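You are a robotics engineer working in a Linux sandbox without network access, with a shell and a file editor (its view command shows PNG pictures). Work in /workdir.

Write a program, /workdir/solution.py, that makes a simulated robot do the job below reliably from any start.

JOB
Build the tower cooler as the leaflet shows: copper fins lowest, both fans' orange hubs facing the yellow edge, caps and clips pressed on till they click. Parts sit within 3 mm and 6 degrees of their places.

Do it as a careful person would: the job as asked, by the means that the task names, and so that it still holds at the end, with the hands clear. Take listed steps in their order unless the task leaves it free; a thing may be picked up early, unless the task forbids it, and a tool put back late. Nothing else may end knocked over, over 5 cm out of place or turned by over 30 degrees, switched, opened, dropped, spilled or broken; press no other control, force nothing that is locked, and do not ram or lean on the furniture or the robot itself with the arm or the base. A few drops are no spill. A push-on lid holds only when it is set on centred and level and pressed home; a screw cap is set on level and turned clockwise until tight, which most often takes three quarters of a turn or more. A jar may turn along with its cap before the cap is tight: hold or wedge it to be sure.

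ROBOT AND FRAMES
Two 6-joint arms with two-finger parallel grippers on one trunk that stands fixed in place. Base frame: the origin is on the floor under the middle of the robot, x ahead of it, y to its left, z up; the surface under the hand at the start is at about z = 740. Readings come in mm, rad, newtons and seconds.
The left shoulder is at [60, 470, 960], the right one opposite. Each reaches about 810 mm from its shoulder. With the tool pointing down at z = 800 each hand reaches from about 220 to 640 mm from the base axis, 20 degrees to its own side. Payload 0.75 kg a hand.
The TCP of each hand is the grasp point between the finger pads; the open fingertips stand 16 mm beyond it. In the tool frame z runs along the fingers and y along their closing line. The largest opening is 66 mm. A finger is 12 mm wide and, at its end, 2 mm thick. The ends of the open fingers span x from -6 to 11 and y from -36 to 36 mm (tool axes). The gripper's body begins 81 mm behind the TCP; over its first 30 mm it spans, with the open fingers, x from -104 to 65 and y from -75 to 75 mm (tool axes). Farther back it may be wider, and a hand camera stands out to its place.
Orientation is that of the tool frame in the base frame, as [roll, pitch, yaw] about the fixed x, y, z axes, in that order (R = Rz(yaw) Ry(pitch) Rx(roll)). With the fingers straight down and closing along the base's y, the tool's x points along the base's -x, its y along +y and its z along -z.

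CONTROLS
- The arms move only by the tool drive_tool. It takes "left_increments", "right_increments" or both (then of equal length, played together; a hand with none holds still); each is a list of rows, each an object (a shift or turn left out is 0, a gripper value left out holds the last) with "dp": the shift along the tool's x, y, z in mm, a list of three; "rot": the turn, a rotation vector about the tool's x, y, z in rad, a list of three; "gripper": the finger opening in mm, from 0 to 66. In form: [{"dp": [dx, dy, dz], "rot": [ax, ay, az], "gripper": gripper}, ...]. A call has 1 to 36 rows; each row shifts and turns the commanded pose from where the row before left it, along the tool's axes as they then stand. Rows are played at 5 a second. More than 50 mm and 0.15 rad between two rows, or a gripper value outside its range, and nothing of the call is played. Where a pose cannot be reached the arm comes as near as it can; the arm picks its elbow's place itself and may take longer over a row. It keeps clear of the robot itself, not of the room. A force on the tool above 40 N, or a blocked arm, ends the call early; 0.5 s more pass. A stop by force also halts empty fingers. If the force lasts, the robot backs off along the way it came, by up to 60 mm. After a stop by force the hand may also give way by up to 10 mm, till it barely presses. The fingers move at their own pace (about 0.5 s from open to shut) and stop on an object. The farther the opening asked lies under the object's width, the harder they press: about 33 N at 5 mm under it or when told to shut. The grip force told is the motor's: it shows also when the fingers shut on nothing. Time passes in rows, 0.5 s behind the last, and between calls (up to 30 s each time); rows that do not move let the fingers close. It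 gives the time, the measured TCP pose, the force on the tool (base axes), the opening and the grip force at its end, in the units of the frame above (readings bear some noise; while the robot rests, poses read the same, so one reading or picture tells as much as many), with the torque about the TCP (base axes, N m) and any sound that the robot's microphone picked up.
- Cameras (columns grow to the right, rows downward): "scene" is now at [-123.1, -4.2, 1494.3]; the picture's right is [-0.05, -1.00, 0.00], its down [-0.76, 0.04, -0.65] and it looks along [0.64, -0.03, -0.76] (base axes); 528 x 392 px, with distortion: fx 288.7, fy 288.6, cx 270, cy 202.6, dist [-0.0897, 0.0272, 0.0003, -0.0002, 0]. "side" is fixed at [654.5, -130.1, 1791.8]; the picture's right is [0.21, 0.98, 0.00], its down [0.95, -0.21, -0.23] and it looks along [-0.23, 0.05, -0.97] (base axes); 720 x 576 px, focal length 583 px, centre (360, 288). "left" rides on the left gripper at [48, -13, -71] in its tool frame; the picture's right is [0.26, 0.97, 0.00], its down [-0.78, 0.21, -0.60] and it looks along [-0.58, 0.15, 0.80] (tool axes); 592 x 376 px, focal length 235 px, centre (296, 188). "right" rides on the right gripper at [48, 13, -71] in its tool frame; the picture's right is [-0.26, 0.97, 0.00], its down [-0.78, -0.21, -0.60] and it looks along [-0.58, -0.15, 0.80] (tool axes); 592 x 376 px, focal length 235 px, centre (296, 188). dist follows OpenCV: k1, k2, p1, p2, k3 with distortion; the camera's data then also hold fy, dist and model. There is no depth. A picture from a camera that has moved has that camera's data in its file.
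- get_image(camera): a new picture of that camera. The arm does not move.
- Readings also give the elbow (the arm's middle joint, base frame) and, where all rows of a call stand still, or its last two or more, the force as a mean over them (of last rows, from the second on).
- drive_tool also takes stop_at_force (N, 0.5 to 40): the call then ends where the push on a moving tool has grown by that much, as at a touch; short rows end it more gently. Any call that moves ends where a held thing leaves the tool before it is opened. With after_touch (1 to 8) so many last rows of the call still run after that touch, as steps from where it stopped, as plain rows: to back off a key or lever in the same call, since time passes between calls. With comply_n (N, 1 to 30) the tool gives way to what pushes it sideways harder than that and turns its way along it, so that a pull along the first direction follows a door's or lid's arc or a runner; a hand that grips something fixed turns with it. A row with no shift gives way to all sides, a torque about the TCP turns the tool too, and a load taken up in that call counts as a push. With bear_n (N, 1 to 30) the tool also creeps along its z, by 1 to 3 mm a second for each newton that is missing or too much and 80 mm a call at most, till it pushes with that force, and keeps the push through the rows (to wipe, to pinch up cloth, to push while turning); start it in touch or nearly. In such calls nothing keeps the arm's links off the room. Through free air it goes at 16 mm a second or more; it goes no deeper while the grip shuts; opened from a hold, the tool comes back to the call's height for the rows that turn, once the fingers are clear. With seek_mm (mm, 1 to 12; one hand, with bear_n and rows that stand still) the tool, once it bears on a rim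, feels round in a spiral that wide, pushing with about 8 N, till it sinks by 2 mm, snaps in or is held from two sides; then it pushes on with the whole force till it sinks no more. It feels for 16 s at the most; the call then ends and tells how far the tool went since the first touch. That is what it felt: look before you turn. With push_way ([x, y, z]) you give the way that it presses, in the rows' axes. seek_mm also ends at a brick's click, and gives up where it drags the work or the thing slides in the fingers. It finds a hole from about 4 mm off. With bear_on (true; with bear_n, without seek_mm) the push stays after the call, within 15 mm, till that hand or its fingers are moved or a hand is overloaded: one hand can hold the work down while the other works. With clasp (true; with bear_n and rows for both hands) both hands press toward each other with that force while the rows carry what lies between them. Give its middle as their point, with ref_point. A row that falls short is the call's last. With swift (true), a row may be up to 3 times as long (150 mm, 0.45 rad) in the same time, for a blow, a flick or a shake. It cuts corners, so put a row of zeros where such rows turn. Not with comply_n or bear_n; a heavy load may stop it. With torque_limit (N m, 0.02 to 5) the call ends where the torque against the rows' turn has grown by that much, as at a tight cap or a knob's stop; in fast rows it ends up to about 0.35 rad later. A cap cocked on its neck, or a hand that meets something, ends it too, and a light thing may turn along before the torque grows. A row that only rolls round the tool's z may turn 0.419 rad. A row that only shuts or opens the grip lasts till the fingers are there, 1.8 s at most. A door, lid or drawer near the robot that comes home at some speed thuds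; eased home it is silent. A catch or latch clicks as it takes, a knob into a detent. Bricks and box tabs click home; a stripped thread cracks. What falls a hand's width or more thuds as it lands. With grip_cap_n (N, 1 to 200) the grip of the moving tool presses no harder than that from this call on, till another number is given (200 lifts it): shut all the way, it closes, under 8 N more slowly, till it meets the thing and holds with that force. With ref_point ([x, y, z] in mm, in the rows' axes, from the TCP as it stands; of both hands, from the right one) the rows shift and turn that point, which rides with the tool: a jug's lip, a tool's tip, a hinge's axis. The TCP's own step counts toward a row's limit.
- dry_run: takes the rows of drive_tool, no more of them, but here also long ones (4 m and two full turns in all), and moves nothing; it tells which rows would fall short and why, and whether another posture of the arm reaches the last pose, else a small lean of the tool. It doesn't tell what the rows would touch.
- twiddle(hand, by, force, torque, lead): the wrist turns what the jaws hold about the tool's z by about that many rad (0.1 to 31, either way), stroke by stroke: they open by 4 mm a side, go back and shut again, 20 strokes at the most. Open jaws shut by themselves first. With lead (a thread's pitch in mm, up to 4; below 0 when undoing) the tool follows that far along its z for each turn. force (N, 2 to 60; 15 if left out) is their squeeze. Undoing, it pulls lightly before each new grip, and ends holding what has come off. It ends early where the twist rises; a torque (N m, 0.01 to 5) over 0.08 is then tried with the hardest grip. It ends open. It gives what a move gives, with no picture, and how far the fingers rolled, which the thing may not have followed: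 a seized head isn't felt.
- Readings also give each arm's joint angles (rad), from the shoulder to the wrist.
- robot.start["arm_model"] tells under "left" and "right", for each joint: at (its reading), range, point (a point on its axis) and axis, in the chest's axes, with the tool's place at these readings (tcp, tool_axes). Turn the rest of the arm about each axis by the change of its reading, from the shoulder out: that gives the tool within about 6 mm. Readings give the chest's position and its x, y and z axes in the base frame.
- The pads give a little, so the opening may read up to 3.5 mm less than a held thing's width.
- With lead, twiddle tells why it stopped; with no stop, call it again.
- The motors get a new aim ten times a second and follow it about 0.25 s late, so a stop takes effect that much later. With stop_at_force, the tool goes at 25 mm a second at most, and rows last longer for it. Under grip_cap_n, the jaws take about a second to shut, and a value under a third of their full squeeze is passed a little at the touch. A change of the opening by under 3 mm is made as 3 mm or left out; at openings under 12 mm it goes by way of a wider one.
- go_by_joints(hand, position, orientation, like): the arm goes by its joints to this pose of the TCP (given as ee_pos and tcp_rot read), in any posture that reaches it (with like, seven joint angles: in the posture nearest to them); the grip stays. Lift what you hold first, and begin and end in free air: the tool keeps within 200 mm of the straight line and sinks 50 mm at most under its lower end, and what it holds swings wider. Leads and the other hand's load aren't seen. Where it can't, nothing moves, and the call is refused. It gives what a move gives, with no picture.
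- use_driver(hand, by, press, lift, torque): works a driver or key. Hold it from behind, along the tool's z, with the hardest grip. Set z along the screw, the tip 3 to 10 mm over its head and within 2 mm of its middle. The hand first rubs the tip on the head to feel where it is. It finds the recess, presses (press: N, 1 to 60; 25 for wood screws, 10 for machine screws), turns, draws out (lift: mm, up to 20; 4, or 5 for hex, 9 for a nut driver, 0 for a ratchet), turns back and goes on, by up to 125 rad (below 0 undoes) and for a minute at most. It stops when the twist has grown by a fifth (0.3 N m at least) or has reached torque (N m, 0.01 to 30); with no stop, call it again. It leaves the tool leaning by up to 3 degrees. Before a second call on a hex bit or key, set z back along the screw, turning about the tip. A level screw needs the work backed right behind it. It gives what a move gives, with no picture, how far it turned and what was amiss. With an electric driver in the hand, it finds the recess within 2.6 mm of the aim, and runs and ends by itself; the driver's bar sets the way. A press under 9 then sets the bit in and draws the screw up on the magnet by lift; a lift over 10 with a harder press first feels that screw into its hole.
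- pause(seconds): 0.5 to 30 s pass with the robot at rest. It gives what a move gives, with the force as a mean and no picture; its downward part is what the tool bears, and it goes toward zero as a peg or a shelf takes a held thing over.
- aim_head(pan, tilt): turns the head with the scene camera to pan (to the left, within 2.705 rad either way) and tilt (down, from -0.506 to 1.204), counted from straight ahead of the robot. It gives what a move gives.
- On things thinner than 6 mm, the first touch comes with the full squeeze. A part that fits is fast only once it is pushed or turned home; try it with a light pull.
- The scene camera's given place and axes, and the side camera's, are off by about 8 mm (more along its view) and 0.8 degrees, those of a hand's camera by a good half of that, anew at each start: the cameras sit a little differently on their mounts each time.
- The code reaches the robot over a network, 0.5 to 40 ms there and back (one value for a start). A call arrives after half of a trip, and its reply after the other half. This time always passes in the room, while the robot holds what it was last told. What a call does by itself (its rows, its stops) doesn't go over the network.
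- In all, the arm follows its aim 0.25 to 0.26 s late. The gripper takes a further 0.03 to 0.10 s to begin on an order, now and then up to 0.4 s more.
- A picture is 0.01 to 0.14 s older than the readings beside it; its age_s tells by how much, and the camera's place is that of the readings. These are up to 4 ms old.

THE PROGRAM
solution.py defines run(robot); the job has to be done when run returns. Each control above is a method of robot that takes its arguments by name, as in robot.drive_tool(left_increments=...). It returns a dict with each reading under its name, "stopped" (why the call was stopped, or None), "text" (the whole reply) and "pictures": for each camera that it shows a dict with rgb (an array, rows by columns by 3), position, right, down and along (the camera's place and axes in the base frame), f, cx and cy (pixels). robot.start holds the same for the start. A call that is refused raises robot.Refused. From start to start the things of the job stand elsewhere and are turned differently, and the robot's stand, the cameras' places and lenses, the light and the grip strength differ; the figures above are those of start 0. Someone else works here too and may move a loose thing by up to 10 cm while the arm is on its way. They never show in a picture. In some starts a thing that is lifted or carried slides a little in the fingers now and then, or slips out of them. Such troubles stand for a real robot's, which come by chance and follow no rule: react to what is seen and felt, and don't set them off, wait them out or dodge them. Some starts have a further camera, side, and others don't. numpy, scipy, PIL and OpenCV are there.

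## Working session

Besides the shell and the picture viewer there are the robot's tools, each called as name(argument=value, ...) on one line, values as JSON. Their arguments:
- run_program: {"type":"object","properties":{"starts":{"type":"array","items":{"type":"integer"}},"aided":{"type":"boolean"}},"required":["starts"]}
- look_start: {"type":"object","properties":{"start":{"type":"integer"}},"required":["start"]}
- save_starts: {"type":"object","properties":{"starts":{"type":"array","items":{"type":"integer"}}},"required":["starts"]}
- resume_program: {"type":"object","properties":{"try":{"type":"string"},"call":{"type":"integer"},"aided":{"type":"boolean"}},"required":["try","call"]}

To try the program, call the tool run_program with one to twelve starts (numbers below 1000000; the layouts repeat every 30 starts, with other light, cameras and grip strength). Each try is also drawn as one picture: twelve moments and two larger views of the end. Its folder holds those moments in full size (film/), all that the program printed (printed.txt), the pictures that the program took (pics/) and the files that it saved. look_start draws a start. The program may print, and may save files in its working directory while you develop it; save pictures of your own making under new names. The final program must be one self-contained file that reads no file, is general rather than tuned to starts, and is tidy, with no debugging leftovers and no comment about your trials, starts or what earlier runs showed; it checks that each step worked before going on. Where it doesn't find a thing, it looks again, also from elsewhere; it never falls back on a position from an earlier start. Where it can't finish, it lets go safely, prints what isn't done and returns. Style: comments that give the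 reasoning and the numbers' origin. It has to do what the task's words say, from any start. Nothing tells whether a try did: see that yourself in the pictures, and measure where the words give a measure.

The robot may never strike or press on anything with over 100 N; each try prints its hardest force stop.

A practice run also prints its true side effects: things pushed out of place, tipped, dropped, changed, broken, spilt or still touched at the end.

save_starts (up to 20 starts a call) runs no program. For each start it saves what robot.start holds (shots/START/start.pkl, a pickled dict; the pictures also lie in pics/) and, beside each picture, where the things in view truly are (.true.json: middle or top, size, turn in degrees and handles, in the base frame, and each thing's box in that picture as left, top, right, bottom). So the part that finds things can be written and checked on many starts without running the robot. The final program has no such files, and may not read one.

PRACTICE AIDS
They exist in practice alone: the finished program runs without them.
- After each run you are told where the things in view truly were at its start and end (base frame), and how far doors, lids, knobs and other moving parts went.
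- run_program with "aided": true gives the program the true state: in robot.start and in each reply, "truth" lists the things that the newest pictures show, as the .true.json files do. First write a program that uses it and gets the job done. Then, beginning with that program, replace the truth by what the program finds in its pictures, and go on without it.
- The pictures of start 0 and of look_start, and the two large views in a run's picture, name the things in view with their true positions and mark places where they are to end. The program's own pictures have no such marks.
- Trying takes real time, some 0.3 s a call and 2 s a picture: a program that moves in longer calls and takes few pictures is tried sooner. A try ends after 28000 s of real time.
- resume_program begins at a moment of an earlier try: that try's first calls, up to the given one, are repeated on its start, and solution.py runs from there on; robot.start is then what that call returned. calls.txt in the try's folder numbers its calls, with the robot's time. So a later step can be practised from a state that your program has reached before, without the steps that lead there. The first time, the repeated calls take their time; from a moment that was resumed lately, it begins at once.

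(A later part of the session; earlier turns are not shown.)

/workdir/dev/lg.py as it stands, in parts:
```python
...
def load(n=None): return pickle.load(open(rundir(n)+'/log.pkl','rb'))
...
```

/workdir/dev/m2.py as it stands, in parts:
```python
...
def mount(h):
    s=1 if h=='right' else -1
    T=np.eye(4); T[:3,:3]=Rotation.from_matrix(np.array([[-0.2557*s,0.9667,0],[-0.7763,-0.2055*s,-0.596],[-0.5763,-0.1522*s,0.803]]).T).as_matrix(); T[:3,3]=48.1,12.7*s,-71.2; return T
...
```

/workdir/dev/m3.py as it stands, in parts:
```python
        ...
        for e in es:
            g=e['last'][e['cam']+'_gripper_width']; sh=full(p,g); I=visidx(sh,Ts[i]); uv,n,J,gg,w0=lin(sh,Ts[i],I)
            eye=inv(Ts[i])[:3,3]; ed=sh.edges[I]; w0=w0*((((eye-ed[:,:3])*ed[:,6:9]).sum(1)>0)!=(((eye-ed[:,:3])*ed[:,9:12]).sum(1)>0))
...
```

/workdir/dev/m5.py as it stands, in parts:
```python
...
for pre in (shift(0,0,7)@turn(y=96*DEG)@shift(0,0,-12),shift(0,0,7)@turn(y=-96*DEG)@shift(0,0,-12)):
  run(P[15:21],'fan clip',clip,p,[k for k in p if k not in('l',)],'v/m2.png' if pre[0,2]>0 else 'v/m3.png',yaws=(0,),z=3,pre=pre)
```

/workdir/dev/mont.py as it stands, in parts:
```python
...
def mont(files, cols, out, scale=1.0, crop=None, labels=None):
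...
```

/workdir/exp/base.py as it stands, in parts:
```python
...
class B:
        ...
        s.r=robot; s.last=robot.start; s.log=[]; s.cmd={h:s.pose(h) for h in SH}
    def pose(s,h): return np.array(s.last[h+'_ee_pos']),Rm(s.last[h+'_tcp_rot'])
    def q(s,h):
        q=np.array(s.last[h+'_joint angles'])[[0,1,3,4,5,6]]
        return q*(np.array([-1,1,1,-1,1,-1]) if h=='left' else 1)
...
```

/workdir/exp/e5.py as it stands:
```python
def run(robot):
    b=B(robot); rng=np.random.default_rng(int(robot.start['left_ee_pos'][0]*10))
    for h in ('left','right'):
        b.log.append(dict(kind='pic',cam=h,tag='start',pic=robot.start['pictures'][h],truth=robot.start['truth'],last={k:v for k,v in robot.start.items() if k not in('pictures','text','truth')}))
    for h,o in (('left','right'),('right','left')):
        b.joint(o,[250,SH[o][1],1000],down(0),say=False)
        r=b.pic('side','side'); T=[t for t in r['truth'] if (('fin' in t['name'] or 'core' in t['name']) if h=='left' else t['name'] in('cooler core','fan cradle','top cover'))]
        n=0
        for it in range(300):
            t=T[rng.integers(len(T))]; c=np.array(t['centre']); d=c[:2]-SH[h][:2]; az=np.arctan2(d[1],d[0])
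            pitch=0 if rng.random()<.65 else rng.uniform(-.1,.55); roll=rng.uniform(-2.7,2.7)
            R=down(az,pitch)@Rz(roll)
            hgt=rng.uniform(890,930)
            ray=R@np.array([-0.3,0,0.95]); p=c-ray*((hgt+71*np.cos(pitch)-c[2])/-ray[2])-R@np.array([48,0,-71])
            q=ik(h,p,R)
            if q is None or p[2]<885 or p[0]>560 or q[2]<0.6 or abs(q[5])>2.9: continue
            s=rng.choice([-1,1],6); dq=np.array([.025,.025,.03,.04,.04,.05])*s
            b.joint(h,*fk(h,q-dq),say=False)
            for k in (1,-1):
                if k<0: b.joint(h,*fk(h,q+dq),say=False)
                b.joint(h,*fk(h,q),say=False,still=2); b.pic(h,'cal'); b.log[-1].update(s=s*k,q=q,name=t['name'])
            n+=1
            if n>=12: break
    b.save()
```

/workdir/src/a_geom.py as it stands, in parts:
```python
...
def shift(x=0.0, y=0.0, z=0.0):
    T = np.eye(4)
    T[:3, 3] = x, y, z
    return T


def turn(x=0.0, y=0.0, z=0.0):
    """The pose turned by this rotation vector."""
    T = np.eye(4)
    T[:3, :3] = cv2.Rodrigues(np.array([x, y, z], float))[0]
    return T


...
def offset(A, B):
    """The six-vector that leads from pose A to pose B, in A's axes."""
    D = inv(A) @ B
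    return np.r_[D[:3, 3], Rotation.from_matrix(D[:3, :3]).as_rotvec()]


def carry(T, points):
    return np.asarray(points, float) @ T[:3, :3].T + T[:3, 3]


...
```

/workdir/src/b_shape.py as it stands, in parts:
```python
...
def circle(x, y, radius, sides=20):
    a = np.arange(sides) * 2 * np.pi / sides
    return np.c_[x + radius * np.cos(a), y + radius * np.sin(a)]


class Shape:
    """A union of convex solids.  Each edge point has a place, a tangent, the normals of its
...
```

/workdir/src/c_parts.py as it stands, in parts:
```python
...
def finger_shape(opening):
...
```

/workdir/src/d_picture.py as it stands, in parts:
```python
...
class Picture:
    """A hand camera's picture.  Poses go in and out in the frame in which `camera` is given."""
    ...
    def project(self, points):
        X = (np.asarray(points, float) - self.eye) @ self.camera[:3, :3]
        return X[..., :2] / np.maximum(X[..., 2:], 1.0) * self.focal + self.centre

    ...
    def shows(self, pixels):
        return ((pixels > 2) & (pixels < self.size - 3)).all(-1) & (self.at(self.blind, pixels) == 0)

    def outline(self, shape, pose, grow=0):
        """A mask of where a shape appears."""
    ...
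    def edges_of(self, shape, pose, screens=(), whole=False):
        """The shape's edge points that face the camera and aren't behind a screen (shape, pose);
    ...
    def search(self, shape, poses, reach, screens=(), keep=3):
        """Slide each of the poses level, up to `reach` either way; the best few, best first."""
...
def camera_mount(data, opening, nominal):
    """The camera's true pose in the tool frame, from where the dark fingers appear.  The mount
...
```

```bash
cd /workdir && cat src/a_geom.py src/b_shape.py src/c_parts.py src/d_picture.py
```

```text
import cv2
import numpy as np
from scipy.spatial.transform import Rotation

# ======================================================================================
# Geometry.  Lengths are in mm, angles in rad, and a pose is a 4 x 4 matrix.
# ======================================================================================
DEG = np.pi / 180
UP = np.array([0.0, 0.0, 1.0])
norm = np.linalg.norm
inv = np.linalg.inv


def unit(v):
    v = np.asarray(v, float)
    return v / np.maximum(norm(v, axis=-1, keepdims=True), 1e-12)


def wrap(a, period=2 * np.pi):
    return (a + period / 2) % period - period / 2


def shift(x=0.0, y=0.0, z=0.0):
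    T = np.eye(4)
    T[:3, 3] = x, y, z
    return T


def turn(x=0.0, y=0.0, z=0.0):
    """The pose turned by this rotation vector."""
    T = np.eye(4)
    T[:3, :3] = cv2.Rodrigues(np.array([x, y, z], float))[0]
    return T


def step(v):
    """The pose for a six-vector: a shift, then a rotation vector."""
    return shift(*v[:3]) @ turn(*v[3:])


def offset(A, B):
    """The six-vector that leads from pose A to pose B, in A's axes."""
    D = inv(A) @ B
    return np.r_[D[:3, 3], Rotation.from_matrix(D[:3, :3]).as_rotvec()]


def carry(T, points):
    return np.asarray(points, float) @ T[:3, :3].T + T[:3, 3]


def heading(T, axis=0):
    return np.arctan2(T[1, axis], T[0, axis])


def lean(T):
    """The angle between a pose's z axis and the vertical."""
    return np.arccos(np.clip(T[2, 2], -1, 1))


def level(T, z=None):
    """The same place and heading, standing upright (and at height z, if given)."""
    return shift(T[0, 3], T[1, 3], T[2, 3] if z is None else z) @ turn(z=heading(T))


# ======================================================================================
# Shapes: convex solids, and points on their edges to look for in pictures.
# ======================================================================================
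def rectangle(x0, x1, y0, y1, radius=0.0):
    if not radius:
        return np.array([[x1, y0], [x1, y1], [x0, y1], [x0, y0]], float)
    a = np.linspace(-90, 0, 4) * DEG
    corners = rectangle(x0 + radius, x1 - radius, y0 + radius, y1 - radius)
    return np.vstack([c + radius * np.c_[np.cos(a + k * np.pi / 2), np.sin(a + k * np.pi / 2)]
                      for k, c in enumerate(corners)])


def circle(x, y, radius, sides=20):
    a = np.arange(sides) * 2 * np.pi / sides
    return np.c_[x + radius * np.cos(a), y + radius * np.sin(a)]


class Shape:
    """A union of convex solids.  Each edge point has a place, a tangent, the normals of its
    two faces, a flag for a crease (else it shows only as an outline) and a weight."""

    def __init__(self, spacing=2.5):
        self.spacing = spacing
        self.solids = []
        self.edges = np.zeros((0, 14))

    def line(self, a, b, n1, n2, crease=True, weight=1.0):
        length = norm(b - a)
        n = int(length / self.spacing + 0.77) or 1
        at = a + np.outer((np.arange(n) + 0.5) / n, b - a)
        rest = np.r_[unit(b - a), n1, n2, crease, weight * min(1.0, 2 * length / n / self.spacing)]
        if weight:
            self.edges = np.vstack([self.edges, np.c_[at, np.tile(rest, (n, 1))]])

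    def prism(self, outline, z0, z1, top=None, frame=np.eye(4), weights=(1.0, 1.0, 1.0)):
        """A solid between two anticlockwise outlines; weights: lower rim, sides, upper rim."""
        n = len(outline)
        low = carry(frame, np.c_[outline, np.full(n, z0)])
        high = carry(frame, np.c_[outline if top is None else top, np.full(n, z1)])
        up = frame[:3, 2]
        sides = unit(np.cross(np.roll(low, -1, 0) - low, high - low))
        for i in range(n):
            j = (i + 1) % n
            self.line(low[i], low[j], sides[i], -up, weight=weights[0])
            self.line(low[i], high[i], sides[i - 1], sides[i], sides[i - 1] @ sides[i] < 0.8, weights[1])
            self.line(high[i], high[j], sides[i], up, weight=weights[2])
        normals = np.vstack([sides, up, -up])
        self.solids.append((normals, (normals * np.vstack([low, high[0], low[0]])).sum(1), np.vstack([low, high])))
        return self

    def mark(self, outline, z, frame=np.eye(4), weight=1.0):
        """The rim of a hole or of a painted patch on a flat face."""
        at = carry(frame, np.c_[outline, np.full(len(outline), z)])
        for a, b in zip(at, np.roll(at, -1, 0)):
            self.line(a, b, frame[:3, 2], frame[:3, 2], weight=weight)
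        return self

    def add(self, other, T=np.eye(4), weight=1.0):
        R = T[:3, :3]
        if weight:
            e = other.edges.copy()
            e[:, :12] = (e[:, :12].reshape(-1, 4, 3) @ R.T).reshape(-1, 12)
            e[:, :3] += T[:3, 3]
            e[:, 13] *= weight
            self.edges = np.vstack([self.edges, e])
        for normals, levels, corners in other.solids:
            self.solids.append((normals @ R.T, levels + normals @ R.T @ T[:3, 3], carry(T, corners)))
        return self

    def hides(self, eye, points, margin=-0.15):
        """Which points have a solid between them and the eye (solids grown by margin)."""
        hidden = np.zeros(len(points), bool)
        rays = points - eye
        for normals, levels, _ in self.solids:
            rate = rays @ normals.T
            t = (levels + margin - normals @ eye) / np.where(np.abs(rate) < 1e-9, 1e-9, rate)
            enter = np.where(rate < 0, t, 0).max(1)
            leave = np.where(rate >= 0, t, 1).min(1)
            hidden |= enter < leave
        return hidden

    def depth(self, points):
        """About how far each point lies inside the shape; negative outside."""
        return np.max([(levels - points @ normals.T).min(1) for normals, levels, _ in self.solids], axis=0)

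    def seen_from(self, eye):
        e = self.edges
        front1 = ((eye - e[:, :3]) * e[:, 6:9]).sum(1) > 0
        front2 = ((eye - e[:, :3]) * e[:, 9:12]).sum(1) > 0
        e = e[(front1 != front2) | (front1 & (e[:, 12] > 0))]
        return e[~self.hides(eye, e[:, :3])]


# ======================================================================================
# The parts.  Sizes were measured with the hand cameras.  Each origin is the middle of the
# underside; x is the plates' long way, and the yellow edge and the hubs face -y.
# ======================================================================================
PIPES = [(-17.0, -12.0), (17.0, -12.0), (-17.0, 12.0), (17.0, 12.0)]   # these take the caps
POSTS = [(-34.0, 0.0), (34.0, 0.0)]                                    # these take the clips
ROD_TOP = 112.0
BLOCK_TOP = 28.0        # the cradle sits on the core's copper block
CRADLE_DECK = 16.0      # the fin packs sit on the cradle's deck
POCKET_FLOOR = 9.5
POCKET_Y = 35.0
PLATE = 8.0             # thickness of a fin pack and of the cover
FAN_FACE = shift(z=40) @ turn(x=90 * DEG)


def drilled(shape, z):
    for x, y in PIPES + POSTS:
        shape.mark(circle(x, y, 3.25, 12), z, weight=1.3)
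    return shape


def core_shape():
    s = Shape(3.0).prism(rectangle(-64.8, 64.8, -55.1, 55.1), 0, 15.6, weights=(0.4, 0.4, 1))
    s.mark(rectangle(-60.4, 60.4, -55.3, -47.7), 16.1)
    s.prism(rectangle(-39.6, 39.6, -19.3, 19.3), 15.6, 28.3, weights=(0.3, 0.3, 1))
    for x0, x1 in ((-59.8, -41), (41, 59.8)):
        s.prism(rectangle(x0, x1, -11.8, 11.8), 15.6, 23.3, weights=(0, 0, 0.6))
    for x, y in PIPES + POSTS:
        s.prism(circle(x, y, 2.95, 12), 28.3, ROD_TOP - 2.2, weights=(0.5, 1, 0))
        s.prism(circle(x, y, 2.95, 12), ROD_TOP - 2.2, ROD_TOP, circle(x, y, 1.7, 12))
    return s


def cradle_shape():
    s = Shape(3.0).prism(rectangle(-44.1, 44.1, -51, 51), 0, POCKET_FLOOR, weights=(0.6, 0.6, 0))
    s.prism(rectangle(-44.1, 44.1, -22.1, 22.1), POCKET_FLOOR, CRADLE_DECK, weights=(0.3, 0, 1))
    for flip in (np.eye(4), turn(z=np.pi)):
        for wall, rim in (((-44.1, 44.1, 48.1, 51), (-44.1, 44.1, 50.6, 51)),
                          ((40.5, 44.1, 22.1, 48.1), (43.7, 44.1, 22.1, 48.1)),
                          ((-44.1, -40.5, 22.1, 48.1), (-44.1, -43.7, 22.1, 48.1))):
            s.prism(rectangle(*wall), POCKET_FLOOR, 18, frame=flip, weights=(0, 0, 0))
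            s.prism(rectangle(*wall), 18, 20.5, rectangle(*rim), flip, weights=(0.4, 0, 0.4))
    return drilled(s, CRADLE_DECK)


def plate_shape(corner):
    return drilled(Shape().prism(rectangle(-40.05, 40.05, -22.05, 22.05, corner), 0, PLATE, weights=(0.5, 0.3, 1)), PLATE)


def fan_shape():
    s = Shape().prism(rectangle(-40, 40, -40, 40, 4), -12.5, 12.5, frame=FAN_FACE)
    for face in (FAN_FACE, FAN_FACE @ turn(y=np.pi)):
        s.mark(circle(0, 0, 38, 40), 12.5, face, 0.5)
    return s.mark(circle(0, 0, 13, 24), 12.5, FAN_FACE)


def clip_shape():
    s = Shape(2.0).prism(rectangle(-5, 5, -51.5, 51.5), 16, 24)
    s.prism(circle(0, 0, 6), 0, 16, weights=(1, 1, 0))
    for flip in (np.eye(4), turn(z=np.pi)):
        s.prism(rectangle(-4.5, 4.5, 48.2, 51.5), 6, 16, frame=flip, weights=(0, 1, 0))
        s.prism(rectangle(-4.5, 4.5, 50.8, 51.5), 1, 6, rectangle(-4.5, 4.5, 48.2, 51.5), flip, (0.6, 0.6, 0))
    return s


def cap_shape():
    """The sides mirror whatever is around, so the flat top counts most."""
    s = Shape(1.2).prism(circle(0, 0, 6, 24), 0, 11, weights=(0.4, 0.6, 0))
    return s.prism(circle(0, 0, 6, 24), 11, 12, circle(0, 0, 5, 24), weights=(0.6, 0, 1))


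SHAPES = {"core": core_shape(), "cradle": cradle_shape(), "copper": plate_shape(2.3), "aluminium": plate_shape(2.3),
          "cover": plate_shape(4.0), "fan": fan_shape(), "clip": clip_shape(), "cap": cap_shape()}

# The fingers are wedges that toe in by 6 degrees, so they hold with their tips.  The middle
# of the tips' edge lies beside the TCP.
TIP = np.array([3.6, 0.0, 15.4])


def finger_shape(opening):
    s = Shape(3.0)
    for side in (-1, 1):
        def section(x0, x1, y0, y1):
            return rectangle(x0, x1, *sorted([side * (opening / 2 + y0), side * (opening / 2 + y1)]))
        s.prism(section(-28.4, 12.9, 5.7, 25.8), -55, 0, section(-4.95, 4.95, -0.07, 1.8),
                shift(*TIP) @ turn(y=-0.057), (0, 1, 1))
        s.prism(section(-16, 29.2, 5.7, 36), -48.6, -37.6, section(-14, 21.2, 5.7, 25), weights=(0, 0, 0))
        s.prism(section(-18, 29.2, 5.7, 36), -64.6, -48.6, weights=(0, 0, 0))
    return s


# ======================================================================================
# Pictures: a shape's pose is found by laying its edges on the picture's edges.
# ======================================================================================
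class Fit:
    """A pose, how well the picture pins it down (information matrix, in its own axes), the
    share of its visible edges that were found, and how much edge was visible."""

    def __init__(self, pose, info, share, seen):
        self.pose, self.info, self.share, self.seen = pose, info, share, seen


class Picture:
    """A hand camera's picture.  Poses go in and out in the frame in which `camera` is given."""

    def __init__(self, data, camera):
        self.rgb = np.asarray(data["rgb"])
        self.focal = float(data["f"])
        self.centre = np.array([data["cx"], data["cy"]], float) - 0.5
        self.size = np.array(self.rgb.shape[1::-1])
        self.camera = camera
        self.image = cv2.GaussianBlur(self.rgb.astype(np.float32), (0, 0), 0.6)
        self.blind = np.zeros(self.rgb.shape[:2], np.uint8)
        self.slopes = [cv2.Sobel(self.image, -1, *d) / 8 for d in ((1, 0), (0, 1))]
        # Most of a picture is plain, so the median slope measures the grain.
        self.faint = max(4.0, 3.5 * float(np.median(norm(self.slopes[0][::3, ::3], axis=2))))
        self.edge_maps = None

    @property
    def eye(self):
        return self.camera[:3, 3]

    def project(self, points):
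        X = (np.asarray(points, float) - self.eye) @ self.camera[:3, :3]
        return X[..., :2] / np.maximum(X[..., 2:], 1.0) * self.focal + self.centre

    def on_plane(self, pixels, z):
        """Where the rays through these pixels meet the level z."""
        p = (np.asarray(pixels, float) - self.centre) / self.focal
        rays = np.concatenate([p, np.ones_like(p[..., :1])], -1) @ self.camera[:3, :3].T
        return self.eye + rays * (z - self.eye[2]) / np.minimum(rays[..., 2:], -1e-3)

    def at(self, layer, pixels):
        p = np.clip(np.rint(pixels), 0, self.size - 1).astype(int)
        return layer[p[..., 1], p[..., 0]]

    def shows(self, pixels):
        return ((pixels > 2) & (pixels < self.size - 3)).all(-1) & (self.at(self.blind, pixels) == 0)

    def outline(self, shape, pose, grow=0):
        """A mask of where a shape appears."""
        mask = np.zeros_like(self.blind)
        for _, _, corners in shape.solids:
            X = carry(pose, corners)
            X = X[(X - self.eye) @ self.camera[:3, 2] > 2]
            if len(X) > 2:
                hull = cv2.convexHull(np.rint(np.clip(self.project(X), -2e4, 2e4)).astype(np.int32))
                cv2.fillConvexPoly(mask, hull, 1)
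        return cv2.dilate(mask, np.ones((2 * grow + 1,) * 2, np.uint8))

    def edges_of(self, shape, pose, screens=(), whole=False):
        """The shape's edge points that face the camera and aren't behind a screen (shape, pose);
        unless whole, only those in the clear part of the picture."""
        e = shape.seen_from(carry(inv(pose), self.eye))
        if not whole:
            e = e[self.shows(self.project(carry(pose, e[:, :3])))]
        for other, other_pose in screens:
            back = inv(other_pose)
            e = e[~other.hides(carry(back, self.eye), carry(back @ pose, e[:, :3]), 0.6)]
        return e

    def linearise(self, e, pose):
        """Pixels, normals, and the pixels' motion along the normals per motion of the pose."""
        T = inv(self.camera) @ pose
        X = carry(T, e[:, :3])
        X[:, 2] = np.maximum(X[:, 2], 1.0)
        pixels = self.project(carry(pose, e[:, :3]))
        along = unit(self.project(carry(pose, e[:, :3] + 0.1 * e[:, 3:6])) - pixels)
        normals = np.c_[along[:, 1], -along[:, 0]]
        g = self.focal / X[:, 2:] * np.c_[normals, -(normals * X[:, :2]).sum(1) / X[:, 2]] @ T[:3, :3]
        return pixels, normals, np.c_[g, np.cross(e[:, :3], g)]

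    def edges_near(self, pixels, normals, reach):
        """Offsets and merits of the three strongest colour steps along each normal."""
        s = np.arange(-reach - 1, reach + 1.01, 0.5)
        line = pixels[:, None] + normals[:, None] * s[:, None]
        beside = np.c_[-normals[:, 1], normals[:, 0]][:, None]
        profile = sum(cv2.remap(self.image, (line + a * beside).astype(np.float32), None, cv2.INTER_LINEAR,
                                borderMode=cv2.BORDER_REPLICATE) for a in (-1.2, 0, 1.2)) / 3
        slope = norm(profile[:, 2:] - profile[:, :-2], axis=2)
        a, b, c = slope[:, :-2], slope[:, 1:-1], slope[:, 2:]
        peaks = np.where((b > a) & (b >= c), b, 0)
        places = s[2:-2] + np.clip(0.25 * (a - c) / np.minimum(a - 2 * b + c, -1e-6), -0.25, 0.25)
        best = np.argsort(-peaks, 1)[:, :3]
        peaks = np.take_along_axis(peaks, best, 1)
        merit = peaks ** 3 / (peaks ** 3 + self.faint ** 3) * np.sqrt(peaks / (peaks[:, :1] + 1e-6))
        return np.take_along_axis(places, best, 1), merit

    def fit(self, shape, pose, spread, reaches=(4, 2.5, 1.5), screens=(), expected=None):
        """Refine a pose.  `spread` is how far it may lie from `expected` (six deviations or an
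        information matrix).  Each edge point is drawn to the steps near it, ever more choosily."""
        prior = np.diag(np.asarray(spread, float) ** -2) if np.ndim(spread) == 1 else spread
        expected = pose if expected is None else expected
        for reach in reaches:
            e = self.edges_of(shape, pose, screens)
            if len(e) < 8:
                return Fit(pose, np.zeros((6, 6)), 0.0, 0.0)
            pixels, normals, J = self.linearise(e, pose)
            places, merit = self.edges_near(pixels, normals, reach)
            x, x0 = np.zeros(6), offset(expected, pose)
            for width in np.geomspace(0.6 * reach, 0.3 * reach, 6):
                pull = merit * np.exp(-0.5 * ((places - (J @ x)[:, None]) / width) ** 2)
                total = pull.sum(1)
                # Neighbouring points err alike, so each counts as if it were off by twice the width.
                weight = e[:, 13] * total / (total + 0.2) / (2 * width) ** 2
                info = J.T @ (J * weight[:, None])
                x = np.linalg.solve(info + prior, J.T @ (weight * (pull * places).sum(1) / (total + 1e-9)) - prior @ x0)
            pose = pose @ step(x)
        found = (merit * np.exp(-0.5 * ((places - (J @ x)[:, None]) / 0.8) ** 2)).max(1)
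        return Fit(pose, info, float(found @ e[:, 13] / e[:, 13].sum()), float(e[:, 13].sum()))

    def maps(self):
        """For eight directions: how clearly an edge with that normal passes near each pixel."""
        if self.edge_maps is None:
            gx, gy = self.slopes
            xx, xy, yy = (gx * gx).sum(2), (gx * gy).sum(2), (gy * gy).sum(2)
            self.edge_maps = []
            for a in np.arange(8) * np.pi / 8:
                energy = np.cos(a) ** 2 * xx + np.sin(2 * a) * xy + np.sin(a) ** 2 * yy
                clear = energy / (energy + (1.3 * self.faint) ** 2) * (energy / (xx + yy + 1e-3)) ** 3
                clear = cv2.dilate(clear.astype(np.float32), np.ones((2, 2), np.uint8), anchor=(0, 0))
                self.edge_maps.append(cv2.GaussianBlur(clear, (0, 0), 0.9))
            self.edge_maps = np.array(self.edge_maps)
        return self.edge_maps

    def search(self, shape, poses, reach, screens=(), keep=3):
        """Slide each of the poses level, up to `reach` either way; the best few, best first."""
        maps, found = self.maps(), []
        for pose in poses:
            e = self.edges_of(shape, pose, screens, whole=True)
            if len(e) < 8:
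                continue
            e = e[::len(e) // 140 + 1]
            _, normals, _ = self.linearise(e, pose)
            way = np.rint(np.arctan2(normals[:, 1], normals[:, 0]) * 8 / np.pi).astype(int) % 8
            pitch = 1.6 * norm(pose[:3, 3] - self.eye) / self.focal
            ticks = np.arange(-int(reach / pitch), int(reach / pitch) + 1) * pitch
            slides = np.stack(np.meshgrid(ticks, ticks, [0.0]), -1).reshape(-1, 3)
            pixels = self.project(carry(pose, e[:, :3]) + slides[:, None])
            p = np.clip(np.rint(pixels - 0.5), 0, self.size - 1).astype(int)
            # A point out of sight neither proves nor disproves the pose.
            scores = np.where(self.shows(pixels), maps[way, p[..., 1], p[..., 0]], 0.25) @ e[:, 13] / e[:, 13].sum()
            for _ in range(2):
                i = scores.argmax()
                found.append((scores[i], shift(*slides[i]) @ pose))
                scores[norm(slides - slides[i], axis=1) < 2.5 * pitch] = -1
        found.sort(key=lambda item: -item[0])
        return [pose for _, pose in found[:keep]]

    def find(self, shape, poses, reach, spread, screens=(), keep=3):
        """Search, refine the best few, and take the one that shows most edge."""
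        fits = [self.fit(shape, pose, spread, screens=screens) for pose in self.search(shape, poses, reach, screens, keep)]
        return max(fits, key=lambda f: f.share * f.seen ** 0.3, default=Fit(poses[0], np.zeros((6, 6)), 0.0, 0.0))


def camera_mount(data, opening, nominal):
    """The camera's true pose in the tool frame, from where the dark fingers appear.  The mount
    is off by about 4.5 mm and 0.45 degrees, which is much for a grasp."""
    picture, fingers = Picture(data, nominal), finger_shape(opening)

    def outline_at(pose):
        eye = carry(inv(pose), picture.eye)
        e = picture.edges_of(fingers, pose)
        sides = [((eye - e[:, :3]) * e[:, k:k + 3]).sum(1) > 0 for k in (6, 9)]
        return e[sides[0] != sides[1]]

    pose = np.eye(4)
    bright = cv2.GaussianBlur(np.log(picture.image.sum(2) + 30), (0, 0), 1.5)
    for reach, pitch in ((15, 1.5), (3, 0.6)):
        e = outline_at(pose)
        _, normals, J = picture.linearise(e, pose)
        outward = 2 * pitch * normals * np.sign((J[:, :3] * (e[:, 6:9] + e[:, 9:12])).sum(1))[:, None]
        ticks = np.arange(-reach, reach + 0.01, pitch)
        slides = np.stack(np.meshgrid(ticks, ticks, ticks), -1).reshape(-1, 3)
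        pixels = picture.project(carry(pose, e[:, :3]) + slides[:, None])
        contrast = np.clip(picture.at(bright, pixels + outward) - picture.at(bright, pixels - outward), -0.5, 0.7)
        pose = shift(*slides[contrast.mean(1).argmax()]) @ pose
    rim = Shape()
    rim.edges = outline_at(pose)
    fit = picture.fit(rim, pose, (5, 5, 5, 0.006, 0.006, 0.006), expected=np.eye(4))
    return inv(fit.pose) @ nominal, fit.share
```

```bash
cd /workdir && cat dev/lg.py dev/meas.py dev/mont.py; ls runs; sed -n 1,40p dev/m6.py
```

```text
import pickle,glob,sys,cv2,numpy as np
sys.path.insert(0,'/workdir/dev')
from mont import mont
def rundir(n=None):
    d=sorted(glob.glob('/workdir/runs/*'))
    return d[-1] if n is None else [x for x in d if int(x.split('/')[-1].split('_')[0])==int(n)][0]
def load(n=None): return pickle.load(open(rundir(n)+'/log.pkl','rb'))
def pics(n=None,tag=None): return [e for e in load(n) if e['kind']=='pic' and (tag is None or e['tag']==tag)]
def bgr(e): return np.ascontiguousarray(e['pic']['rgb'][:,:,::-1])
import sys; sys.path.insert(0,'/workdir/dev')
from lg import *
for f in ('a_geom','b_shape'): exec(open(f'/workdir/src/{f}.py').read())
np.set_printoptions(precision=2,suppress=True,linewidth=200)
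F,CX,CY=234.9,295.5,187.5
def camT(p):
    T=np.eye(4); T[:3,:3]=Rotation.from_matrix(np.c_[p['right'],p['down'],p['along']]).as_matrix(); T[:3,3]=p['position']; return T
def proj(X): return X[...,:2]/X[...,2:]*F+[CX,CY]
def prep(rgb): return cv2.GaussianBlur(rgb.astype(np.float32),(0,0),0.6)
def fingermask(rgb):
    g=cv2.GaussianBlur(rgb.max(2),(0,0),1)
    m=np.zeros(g.shape,np.uint8)
    return m
def search(img,uv,n,k,nc=3):
    t=np.c_[-n[:,1],n[:,0]]; s=np.arange(-k-1,k+1.01,0.5)
    prof=0
    for a in (-1.2,0,1.2):
        P=(uv[:,None]+n[:,None]*s[None,:,None]+a*t[:,None]).astype(np.float32)
        prof=prof+cv2.remap(img,P[...,0],P[...,1],cv2.INTER_LINEAR,borderMode=cv2.BORDER_REPLICATE)/3
    g=norm(prof[:,2:]-prof[:,:-2],axis=2); s=s[1:-1]
    a,b,c=g[:,:-2],g[:,1:-1],g[:,2:]
    pk=np.where((b>a)&(b>=c),b,0); pos=s[1:-1]+0.25*(a-c)/np.minimum(a-2*b+c,-1e-6)
    o=np.argsort(-pk,1)[:,:nc]
    return np.take_along_axis(pos,o,1),np.take_along_axis(pk,o,1)
def visidx(sh,T,mask=None):
    eye=inv(T)[:3,3]; e=sh.edges
    f1=((eye-e[:,:3])*e[:,6:9]).sum(1)>0; f2=((eye-e[:,:3])*e[:,9:12]).sum(1)>0
    I=np.nonzero((f1!=f2)|(f1&(e[:,12]>0)))[0]; I=I[~sh.hides(eye,e[I,:3])]
    X=carry(T,e[I,:3]); uv=proj(X); ok=(X[:,2]>5)&(uv[:,0]>3)&(uv[:,0]<588)&(uv[:,1]>3)&(uv[:,1]<372)
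    I=I[ok]; uv=uv[ok]
    if mask is not None: I=I[mask[uv[:,1].round().astype(int),uv[:,0].round().astype(int)]==0]
    return I
def lin(sh,T,I):
    e=sh.edges[I]; X=carry(T,e[:,:3]); uv=proj(X); t=unit(proj(carry(T,e[:,:3]+0.1*e[:,3:6]))-uv); n=np.c_[t[:,1],-t[:,0]]
    g=F/X[:,2:]*np.c_[n,-(n*X[:,:2]).sum(1)/X[:,2]]@T[:3,:3]
    return uv,n,np.c_[g,np.cross(e[:,:3],g)],g,e[:,13]
def soft(pos,st,r,sig):
    d=pos-r[:,None]; w=(st**2/(st**2+8**2))*np.exp(-0.5*(d/sig)**2)*np.sqrt(st/(st.max(1,keepdims=True)+1e-6)); W=w.sum(1)
    return (w*pos).sum(1)/(W+1e-9),W/(W+0.15)
def fit(img,sh,T,mask=None,ks=(10,6,3,2),prior=(20,20,20,.1,.1,.2)):
    T0=T; L=np.diag(1/np.array(prior)**2)
    for k in ks:
        I=visidx(sh,T,mask)
        if len(I)<10: return T,0
        uv,n,J,g,w0=lin(sh,T,I); pos,st=search(img,uv,n,k); x=np.zeros(6); x0=offset(T0,T)
        for sig in np.geomspace(k*.6,k*.25,6):
            m,w=soft(pos,st,J@x,sig); w=w*w0/(sig**2*4)
            x=np.linalg.solve(J.T@(J*w[:,None])+L,J.T@(w*m)-L@x0)
        T=T@step(x)
    m,w=soft(pos,st,J@x,0.6)
    return T,(w*w0).sum()/w0.sum()
def coarse(img,sh,T,mask,rng=30,yaws=(0,)):
    gx=cv2.Sobel(img,-1,1,0)/8; gy=cv2.Sobel(img,-1,0,1)/8
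    maps=[]
    for a in np.arange(8)*np.pi/8:
        g=norm(gx*np.cos(a)+gy*np.sin(a),axis=2); g=g/(g+8); g=cv2.GaussianBlur(cv2.dilate(g,np.ones((3,3))),(0,0),1); maps.append(g)
    maps=np.array(maps); best=(-1,None)
    for yaw in yaws:
      for dz in (-8,0,8):
        T1=T@turn(z=yaw)@shift(z=dz); I=visidx(sh,T1)[::2]; uv,n,J,g,w=lin(sh,T1,I); b=(np.arctan2(n[:,1],n[:,0])/np.pi*8).round().astype(int)%8
        D=np.mgrid[-rng:rng+1:1.5,-rng:rng+1:1.5].reshape(2,-1).T; D=np.c_[D,0*D[:,0]]
        U=proj(carry(T1,sh.edges[I,:3])[None]+(D@T1[:3,:3].T)[:,None]).round().astype(int)
        sc=(maps[b[None],U[...,1].clip(0,375),U[...,0].clip(0,591)]*w).sum(1)/w.sum(); i=sc.argmax()
        if sc[i]>best[0]: best=(sc[i],T1@shift(*D[i]))
    return best[1]
def draw(rgb,sh,T,z=4,mask=None,crop=True):
    I=visidx(sh,T,mask); uv=proj(carry(T,sh.edges[I,:3]))
    im=cv2.resize(np.ascontiguousarray(rgb[:,:,::-1]),None,fx=z,fy=z,interpolation=cv2.INTER_CUBIC)
    for u in uv: cv2.circle(im,tuple(((u+.5)*z-.5).round().astype(int)),1,(0,255,0),-1)
    if crop and len(uv):
        a=((uv.min(0)-8).clip(0)*z).astype(int); b=((uv.max(0)+8)*z).astype(int); im=im[a[1]:b[1],a[0]:b[0]]
    return im
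def bundle(imgs,Ts,masks,build,P,free,its=(3,2,2,1.5,1.5)):
    P=dict(P); Ts=list(Ts); m=len(free)
    for k in its:
        sh=build(P); D=[]
        for f in free:
            for eps in (1e-3,-1e-3):
                s2=build({**P,f:P[f]+eps})
                if len(s2.edges)==len(sh.edges): break
            D.append((s2.edges[:,:3]-sh.edges[:,:3])/eps)
        rows=[]
        for i,(img,T,mask) in enumerate(zip(imgs,Ts,masks)):
            I=visidx(sh,T,mask); uv,n,J,g,w0=lin(sh,T,I); pos,st=search(img,uv,n,k)
            A=np.zeros((len(I),m+6*len(Ts))); A[:,m+6*i:m+6*i+6]=J
            for j in range(m): A[:,j]=(g*D[j][I]).sum(1)
            rows.append((A,pos,st,w0))
        A,pos,st,w0=[np.concatenate(c) for c in zip(*rows)]; x=np.zeros(A.shape[1])
        for sig in np.geomspace(k*.6,k*.3,6):
            mm,w=soft(pos,st,A@x,sig); w=w*w0
            H=A.T@(A*w[:,None])+np.eye(len(x))*0.3; x=np.linalg.solve(H,A.T@(w*mm))
        for j,f in enumerate(free): P[f]+=x[j]
        Ts=[T@step(x[m+6*i:m+6*i+6]) for i,T in enumerate(Ts)]
    sd=np.sqrt(np.diag(inv(H)))[:m]*0.5
    print('rms',np.sqrt((w*(mm-A@x)**2).sum()/w.sum()).round(2),'inl',(w.sum()/w0.sum()).round(2),{f:f'{P[f]:.2f}+-{s:.2f}' for f,s in zip(free,sd)})
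    return P,Ts
def truthT(e,name,near=None):
    L=[t for t in e['truth'] if t['name']==name]
    if not L: return None
    if near is not None: L.sort(key=lambda t:norm(np.array(t['centre'][:2])-near[:2]))
    t=L[0]; return shift(t['centre'][0],t['centre'][1],t['foot_top_z'][0])@turn(z=t['yaw']*DEG)
def fmask(es):
    m=np.max([e['pic']['rgb'].max(2) for e in es],0); m=np.sort([e['pic']['rgb'].max(2) for e in es],0)[int(len(es)*.8)]
    return cv2.dilate((cv2.GaussianBlur(m,(0,0),1)<70).astype(np.uint8),np.ones((7,7)))
import sys, cv2, numpy as np
def mont(files, cols, out, scale=1.0, crop=None, labels=None):
    ims=[]
    for i,f in enumerate(files):
        im=cv2.imread(f) if isinstance(f,str) else f
        if im is None: continue
        if crop: im=im[crop[1]:crop[3],crop[0]:crop[2]]
        im=cv2.resize(im,None,fx=scale,fy=scale,interpolation=cv2.INTER_CUBIC if scale>1 else cv2.INTER_AREA)
        lab=labels[i] if labels else (f if isinstance(f,str) else '')
        cv2.putText(im,str(lab)[-40:],(3,12),0,0.4,(0,255,255),1)
        ims.append(im)
    h=max(i.shape[0] for i in ims); w=max(i.shape[1] for i in ims)
    rows=(len(ims)+cols-1)//cols
    M=np.zeros((rows*h,cols*w,3),np.uint8)
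    for k,im in enumerate(ims):
        M[k//cols*h:k//cols*h+im.shape[0],k%cols*w:k%cols*w+im.shape[1]]=im
    cv2.imwrite(out,M)
if __name__=='__main__':
    out,cols,scale=sys.argv[1],int(sys.argv[2]),float(sys.argv[3])
    mont(sys.argv[4:],cols,out,scale)
003_start0
004_start0
005_start19
006_start0
007_start0
007_start16
007_start24
007_start6
exec(open('/workdir/dev/m4.py').read().split("def core(p)")[0])
FACE=shift(0,0,40)@turn(x=np.pi/2)
def fan(p):
    s=Shape(); s.prism(rectangle(-40,40,-40,40,p['r']),-p['t'],p['t'],frame=FACE)
    s.mark(circle(0,0,p['a'],40),p['t'],FACE); s.mark(circle(0,0,p['a'],40),p['t'],FACE@turn(y=np.pi))
    s.mark(circle(0,0,p['hr'],24),p['hz'],FACE)
    for x in(-1,1):
        for y in(-1,1): s.mark(circle(x*p['sx'],y*p['sx'],p['sr'],10),p['t'],FACE)
    return s
Shape._h=Shape.hides; Shape.hides=lambda s,e,p,margin=-1.2:s._h(e,p,margin)
run(P[21:27],'cooler fan',fan,dict(r=4,t=12.5,a=38,hr=12.5,hz=12.3,sx=35.7,sr=2.1),['r','t','a','hr','hz','sx','sr'],'v/m1.png',yaws=(-.04,0,.04),z=2)
Shape.hides=Shape._h
def pack(p):
    s=Shape(); s.prism(rectangle(-p['l'],p['l'],-p['w'],p['w'],p['r']),p['z0'],8)
    for x,y in holes(p): s.mark(circle(x,y,p['hr']),8)
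    return s
mask=fmask([e for e in P[46:52]])
run(P[46:52],'aluminium fin pack',pack,dict(l=40,w=22,r=2,z0=0,hr=3.3,**H6),['l','w','r','z0','hr'],'v/m2.png',yaws=(-.04,0,.04),z=2)
ims=[]
for e in P[15:27]:
    for t in e['truth']:
        if t['name']=='pipe cap':
            X=carry(inv(camT(e['pic'])),t['centre']); u=proj(X).round().astype(int)
            if X[2]<170 and 35<u[0]<557 and 35<u[1]<340: ims.append(bgr(e)[u[1]-35:u[1]+35,u[0]-35:u[0]+35])
P5=pics(5); ims+=[bgr(P5[i])[90:160,265:335] for i in (29,30,31,32,33,34)]
mont(ims[:8]+ims[-4:],6,'v/m3.png',4)
```

```bash
cd /workdir && cat > dev/c1.py <<'EOF'
import sys,pickle,time; sys.path.insert(0,'/workdir/dev')
from mont import mont
for f in ('a_geom','b_shape','c_parts','d_picture'): exec(open(f'/workdir/src/{f}.py').read())
np.set_printoptions(precision=2,suppress=True,linewidth=200)
NAME={'cooler core':'core','fan cradle':'cradle','copper fin pack':'copper','aluminium fin pack':'aluminium','top cover':'cover','cooler fan':'fan','pipe cap':'cap','fan clip':'clip'}
def camT(p):
    T=np.eye(4); T[:3,:3]=Rotation.from_matrix(np.c_[p['right'],p['down'],p['along']]).as_matrix(); T[:3,3]=p['position']; return T
def toolT(r,h):
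    T=np.eye(4); T[:3,:3]=Rotation.from_euler('xyz',r[h+'_tcp_rot']).as_matrix(); T[:3,3]=r[h+'_ee_pos']; return T
def tT(t): return shift(t['centre'][0],t['centre'][1],t['foot_top_z'][0])@turn(z=t['yaw']*DEG)
def draw(pic,sh,T,im=None,z=2,col=(0,255,0),screens=()):
    if im is None: im=cv2.resize(np.ascontiguousarray(pic.rgb[:,:,::-1]),None,fx=z,fy=z,interpolation=cv2.INTER_CUBIC)
    e=pic.edges_of(sh,T,screens)
    for u in pic.project(carry(T,e[:,:3])): cv2.circle(im,tuple(((u+.5)*z-.5).round().astype(int)),1,col,-1)
    return im
if __name__=='__main__':
  out=[]; ims=[]
  for st in (0,6,16,24):
    log=pickle.load(open(f'/workdir/runs/007_start{st}/log.pkl','rb')); mount={}
    for e in log:
        if e['kind']!='pic' or e['cam'] not in('left','right'): continue
        h=e['cam']; tool=toolT(e['last'],h)
        if e['tag']=='start':
            nom=inv(tool)@camT(e['pic']); mount[h],sh=camera_mount(e['pic'],e['last'][h+'_gripper_width'],nom); print(st,h,'mount',offset(nom,mount[h])*[1,1,1,57.3,57.3,57.3],round(sh,2)); continue
        pic=Picture(e['pic'],tool@mount[h]); pic.blind=pic.outline(finger_shape(66),tool,3)
        T=[t for t in e['truth'] if NAME.get(t['name']) in('core','cradle','copper','aluminium','cover','fan') and t['tilt']<2]
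        T=[t for t in T if pic.shows(pic.project(np.array(t['centre'],float)))]
        if not T: continue
        c=np.mean([t['centre'] for t in T],0); O=shift(*c); S=Shape()
        for t in T: S.add(SHAPES[NAME[t['name']]],inv(O)@tT(t))
        e0=shift(*pic.eye)
        poses=[e0@turn(z=a*DEG)@inv(e0)@shift(z=dz)@O for a in np.arange(-8,8.1,1.5) for dz in(-8,0,8)]
        fits=[pic.fit(S,p,(20,20,20,.06,.06,.06),reaches=(7,5,3,2,1.5)) for p in pic.search(S,poses,24,keep=4)]
        f=max(fits,key=lambda f:f.share)
        true_cam=O@inv(f.pose)@pic.camera
        # info about camera pose in its own frame
        out.append(dict(st=st,h=h,true_cam=true_cam,mount=mount[h],tool=tool,qr=e['last'][h+'_joint angles'],s=e['s'],q=e['q'],share=f.share,info=f.info,O=O,n=len(T),seen=f.seen))
        d=offset(tool,true_cam@inv(mount[h]))
        print(st,h,len(T),round(f.share,2),round(f.seen),d[:3],np.degrees(d[3:]))
        if len(out)%16==0: ims.append(draw(pic,S,f.pose))
  pickle.dump(out,open('/workdir/dev/cal.pkl','wb')); mont(ims,3,'/workdir/v/c1.png',0.5)
EOF
time python dev/c1.py > /tmp/c1.txt; awk 'NR<=52' /tmp/c1.txt; grep mount /tmp/c1.txt
```

```text
0 left mount [ 4.47  4.7  -2.19  0.11  0.05 -0.  ] 0.94
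0 right mount [ 1.33 -0.24  1.9  -0.16  0.03  0.12] 0.98
0 left 3 0.91 508 [5.19 4.05 1.29] [1.7  1.96 5.73]
0 left 3 0.91 500 [5.67 3.74 1.2 ] [1.56 1.69 5.7 ]
0 left 7 0.82 1537 [ 5.16 -4.   -0.06] [2.53 0.01 5.96]
0 left 7 0.82 1634 [ 5.3  -4.03 -0.14] [ 2.52 -0.01  5.92]
0 left 6 0.82 1729 [-5.59 -0.45  0.16] [-2.05 -0.53  5.78]
0 left 6 0.81 1735 [-5.53 -0.85  0.23] [-2.12 -0.51  5.84]
0 left 3 0.88 519 [ 2.9  -4.77  0.58] [ 1.72 -1.59  5.7 ]
0 left 4 0.88 653 [ 3.54 -4.55  0.02] [ 1.75 -1.7   5.77]
0 left 10 0.82 2770 [-2.44 -0.07 -2.49] [-1.78 -0.92  5.43]
0 left 10 0.82 2814 [-2.47 -0.24 -2.03] [-1.85 -0.87  5.42]
0 left 8 0.82 2006 [-4.72 -0.37 -0.03] [-2.   -0.42  5.84]
0 left 7 0.81 1754 [-4.43 -0.43  0.21] [-2.03 -0.49  5.87]
0 left 10 0.82 2501 [-1.27 -6.84  0.28] [ 0.87 -1.78  5.74]
0 left 9 0.82 2462 [-1.59 -7.32  0.09] [ 0.92 -1.71  5.76]
0 left 8 0.81 2527 [-4.59 -3.51  0.01] [-0.86 -1.63  5.78]
0 left 8 0.81 2470 [-4.59 -3.55 -0.13] [-0.87 -1.7   5.76]
0 left 3 0.91 612 [ 5.33  1.71 -1.03] [2.26 1.31 5.59]
0 left 3 0.91 620 [ 4.99  1.82 -1.2 ] [2.17 1.52 5.55]
0 left 8 0.81 1953 [-1.85  3.23 -2.86] [-1.87  1.28  5.5 ]
0 left 8 0.81 1873 [-1.55  2.86 -2.85] [-1.79  1.38  5.5 ]
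0 left 4 0.84 1186 [-4.4   4.33  0.06] [-2.06  1.12  5.94]
0 left 4 0.84 1239 [-4.52  4.29  0.04] [-2.11  1.09  5.82]
0 left 5 0.87 933 [ 5.23 -0.92  0.15] [2.53 0.26 5.97]
0 left 5 0.86 917 [ 5.33 -0.8   0.18] [2.56 0.3  6.01]
0 right 7 0.89 1560 [-2.02 -1.4  -1.29] [ 1.23 -0.06  1.26]
0 right 7 0.88 1560 [-2.33 -1.46 -1.4 ] [ 1.22 -0.02  1.35]
0 right 2 0.83 495 [ 1.42  1.48 -2.29] [-1.74  0.57  1.27]
0 right 2 0.82 495 [ 1.55  1.61 -2.41] [-1.64  0.52  1.37]
0 right 4 0.88 856 [-0.99 -1.4  -0.21] [0.81 1.5  1.31]
0 right 3 0.88 633 [-1.35 -1.32 -0.33] [0.86 1.57 1.24]
0 right 2 0.85 419 [-1.73  0.49 -2.08] [-0.15 -1.22  1.26]
0 right 1 0.89 220 [-3.45 -0.2  -1.63] [-0.16 -0.74  0.92]
0 right 3 0.83 823 [-1.77  0.67  0.76] [ 0.3  -1.06  1.26]
0 right 3 0.82 863 [-1.92  0.77  0.73] [ 0.27 -1.08  1.23]
0 right 3 0.81 1474 [ 3.18  0.53 -1.97] [-1.45  1.18  1.3 ]
0 right 3 0.81 1495 [ 3.21  0.69 -2.08] [-1.46  1.21  1.26]
0 right 3 0.91 1235 [-3.47 -0.78 -1.3 ] [ 1.41 -0.07  1.36]
0 right 3 0.91 1230 [-3.62 -0.77 -1.  ] [ 1.34 -0.14  1.4 ]
0 right 8 0.88 2263 [-3.64  1.36 -0.95] [ 0.78 -0.95  1.32]
0 right 8 0.88 2280 [-3.73  1.26 -1.11] [ 0.68 -1.01  1.27]
0 right 1 0.92 376 [0.4  0.02 0.73] [-0.72  1.56  1.16]
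0 right 1 0.92 376 [1.07 0.09 0.95] [-0.61  1.35  1.22]
0 right 9 0.84 2436 [-1.58 -0.11 -0.51] [ 1.11 -0.    1.29]
0 right 9 0.85 2468 [-1.55  0.04 -0.63] [ 1.18 -0.03  1.19]
0 right 2 0.83 862 [-0.71  1.95 -1.86] [ 0.09 -1.25  1.38]
0 right 3 0.82 993 [-1.54  2.37 -2.15] [ 0.21 -0.99  1.32]
0 right 1 0.92 337 [-2.35  0.78 -0.39] [-0.81  2.5   1.49]
0 right 1 0.9 337 [-2.45  0.93 -0.87] [-0.76  2.76  1.53]
6 left mount [-4.64  4.66 -1.34 -0.11 -0.08  0.16] 0.93
6 right mount [  2.36  -1.91 -13.38  -0.05  -0.05  -0.31] 0.91
0 left mount [ 4.47  4.7  -2.19  0.11  0.05 -0.  ] 0.94
0 right mount [ 1.33 -0.24  1.9  -0.16  0.03  0.12] 0.98
6 left mount [-4.64  4.66 -1.34 -0.11 -0.08  0.16] 0.93
6 right mount [  2.36  -1.91 -13.38  -0.05  -0.05  -0.31] 0.91
16 left mount [  1.27   3.45 -11.73   0.01   0.02  -0.13] 0.93
16 right mount [ 0.37 -2.65  0.08 -0.76 -0.3  -0.18] 0.94
24 left mount [ 2.14  3.74  6.76 -0.33 -0.11 -0.42] 0.98
24 right mount [-1.7   3.04  3.38 -0.26 -0.18 -0.12] 0.95
real	2m40.184s
user	2m38.409s
sys	0m0.667s
```

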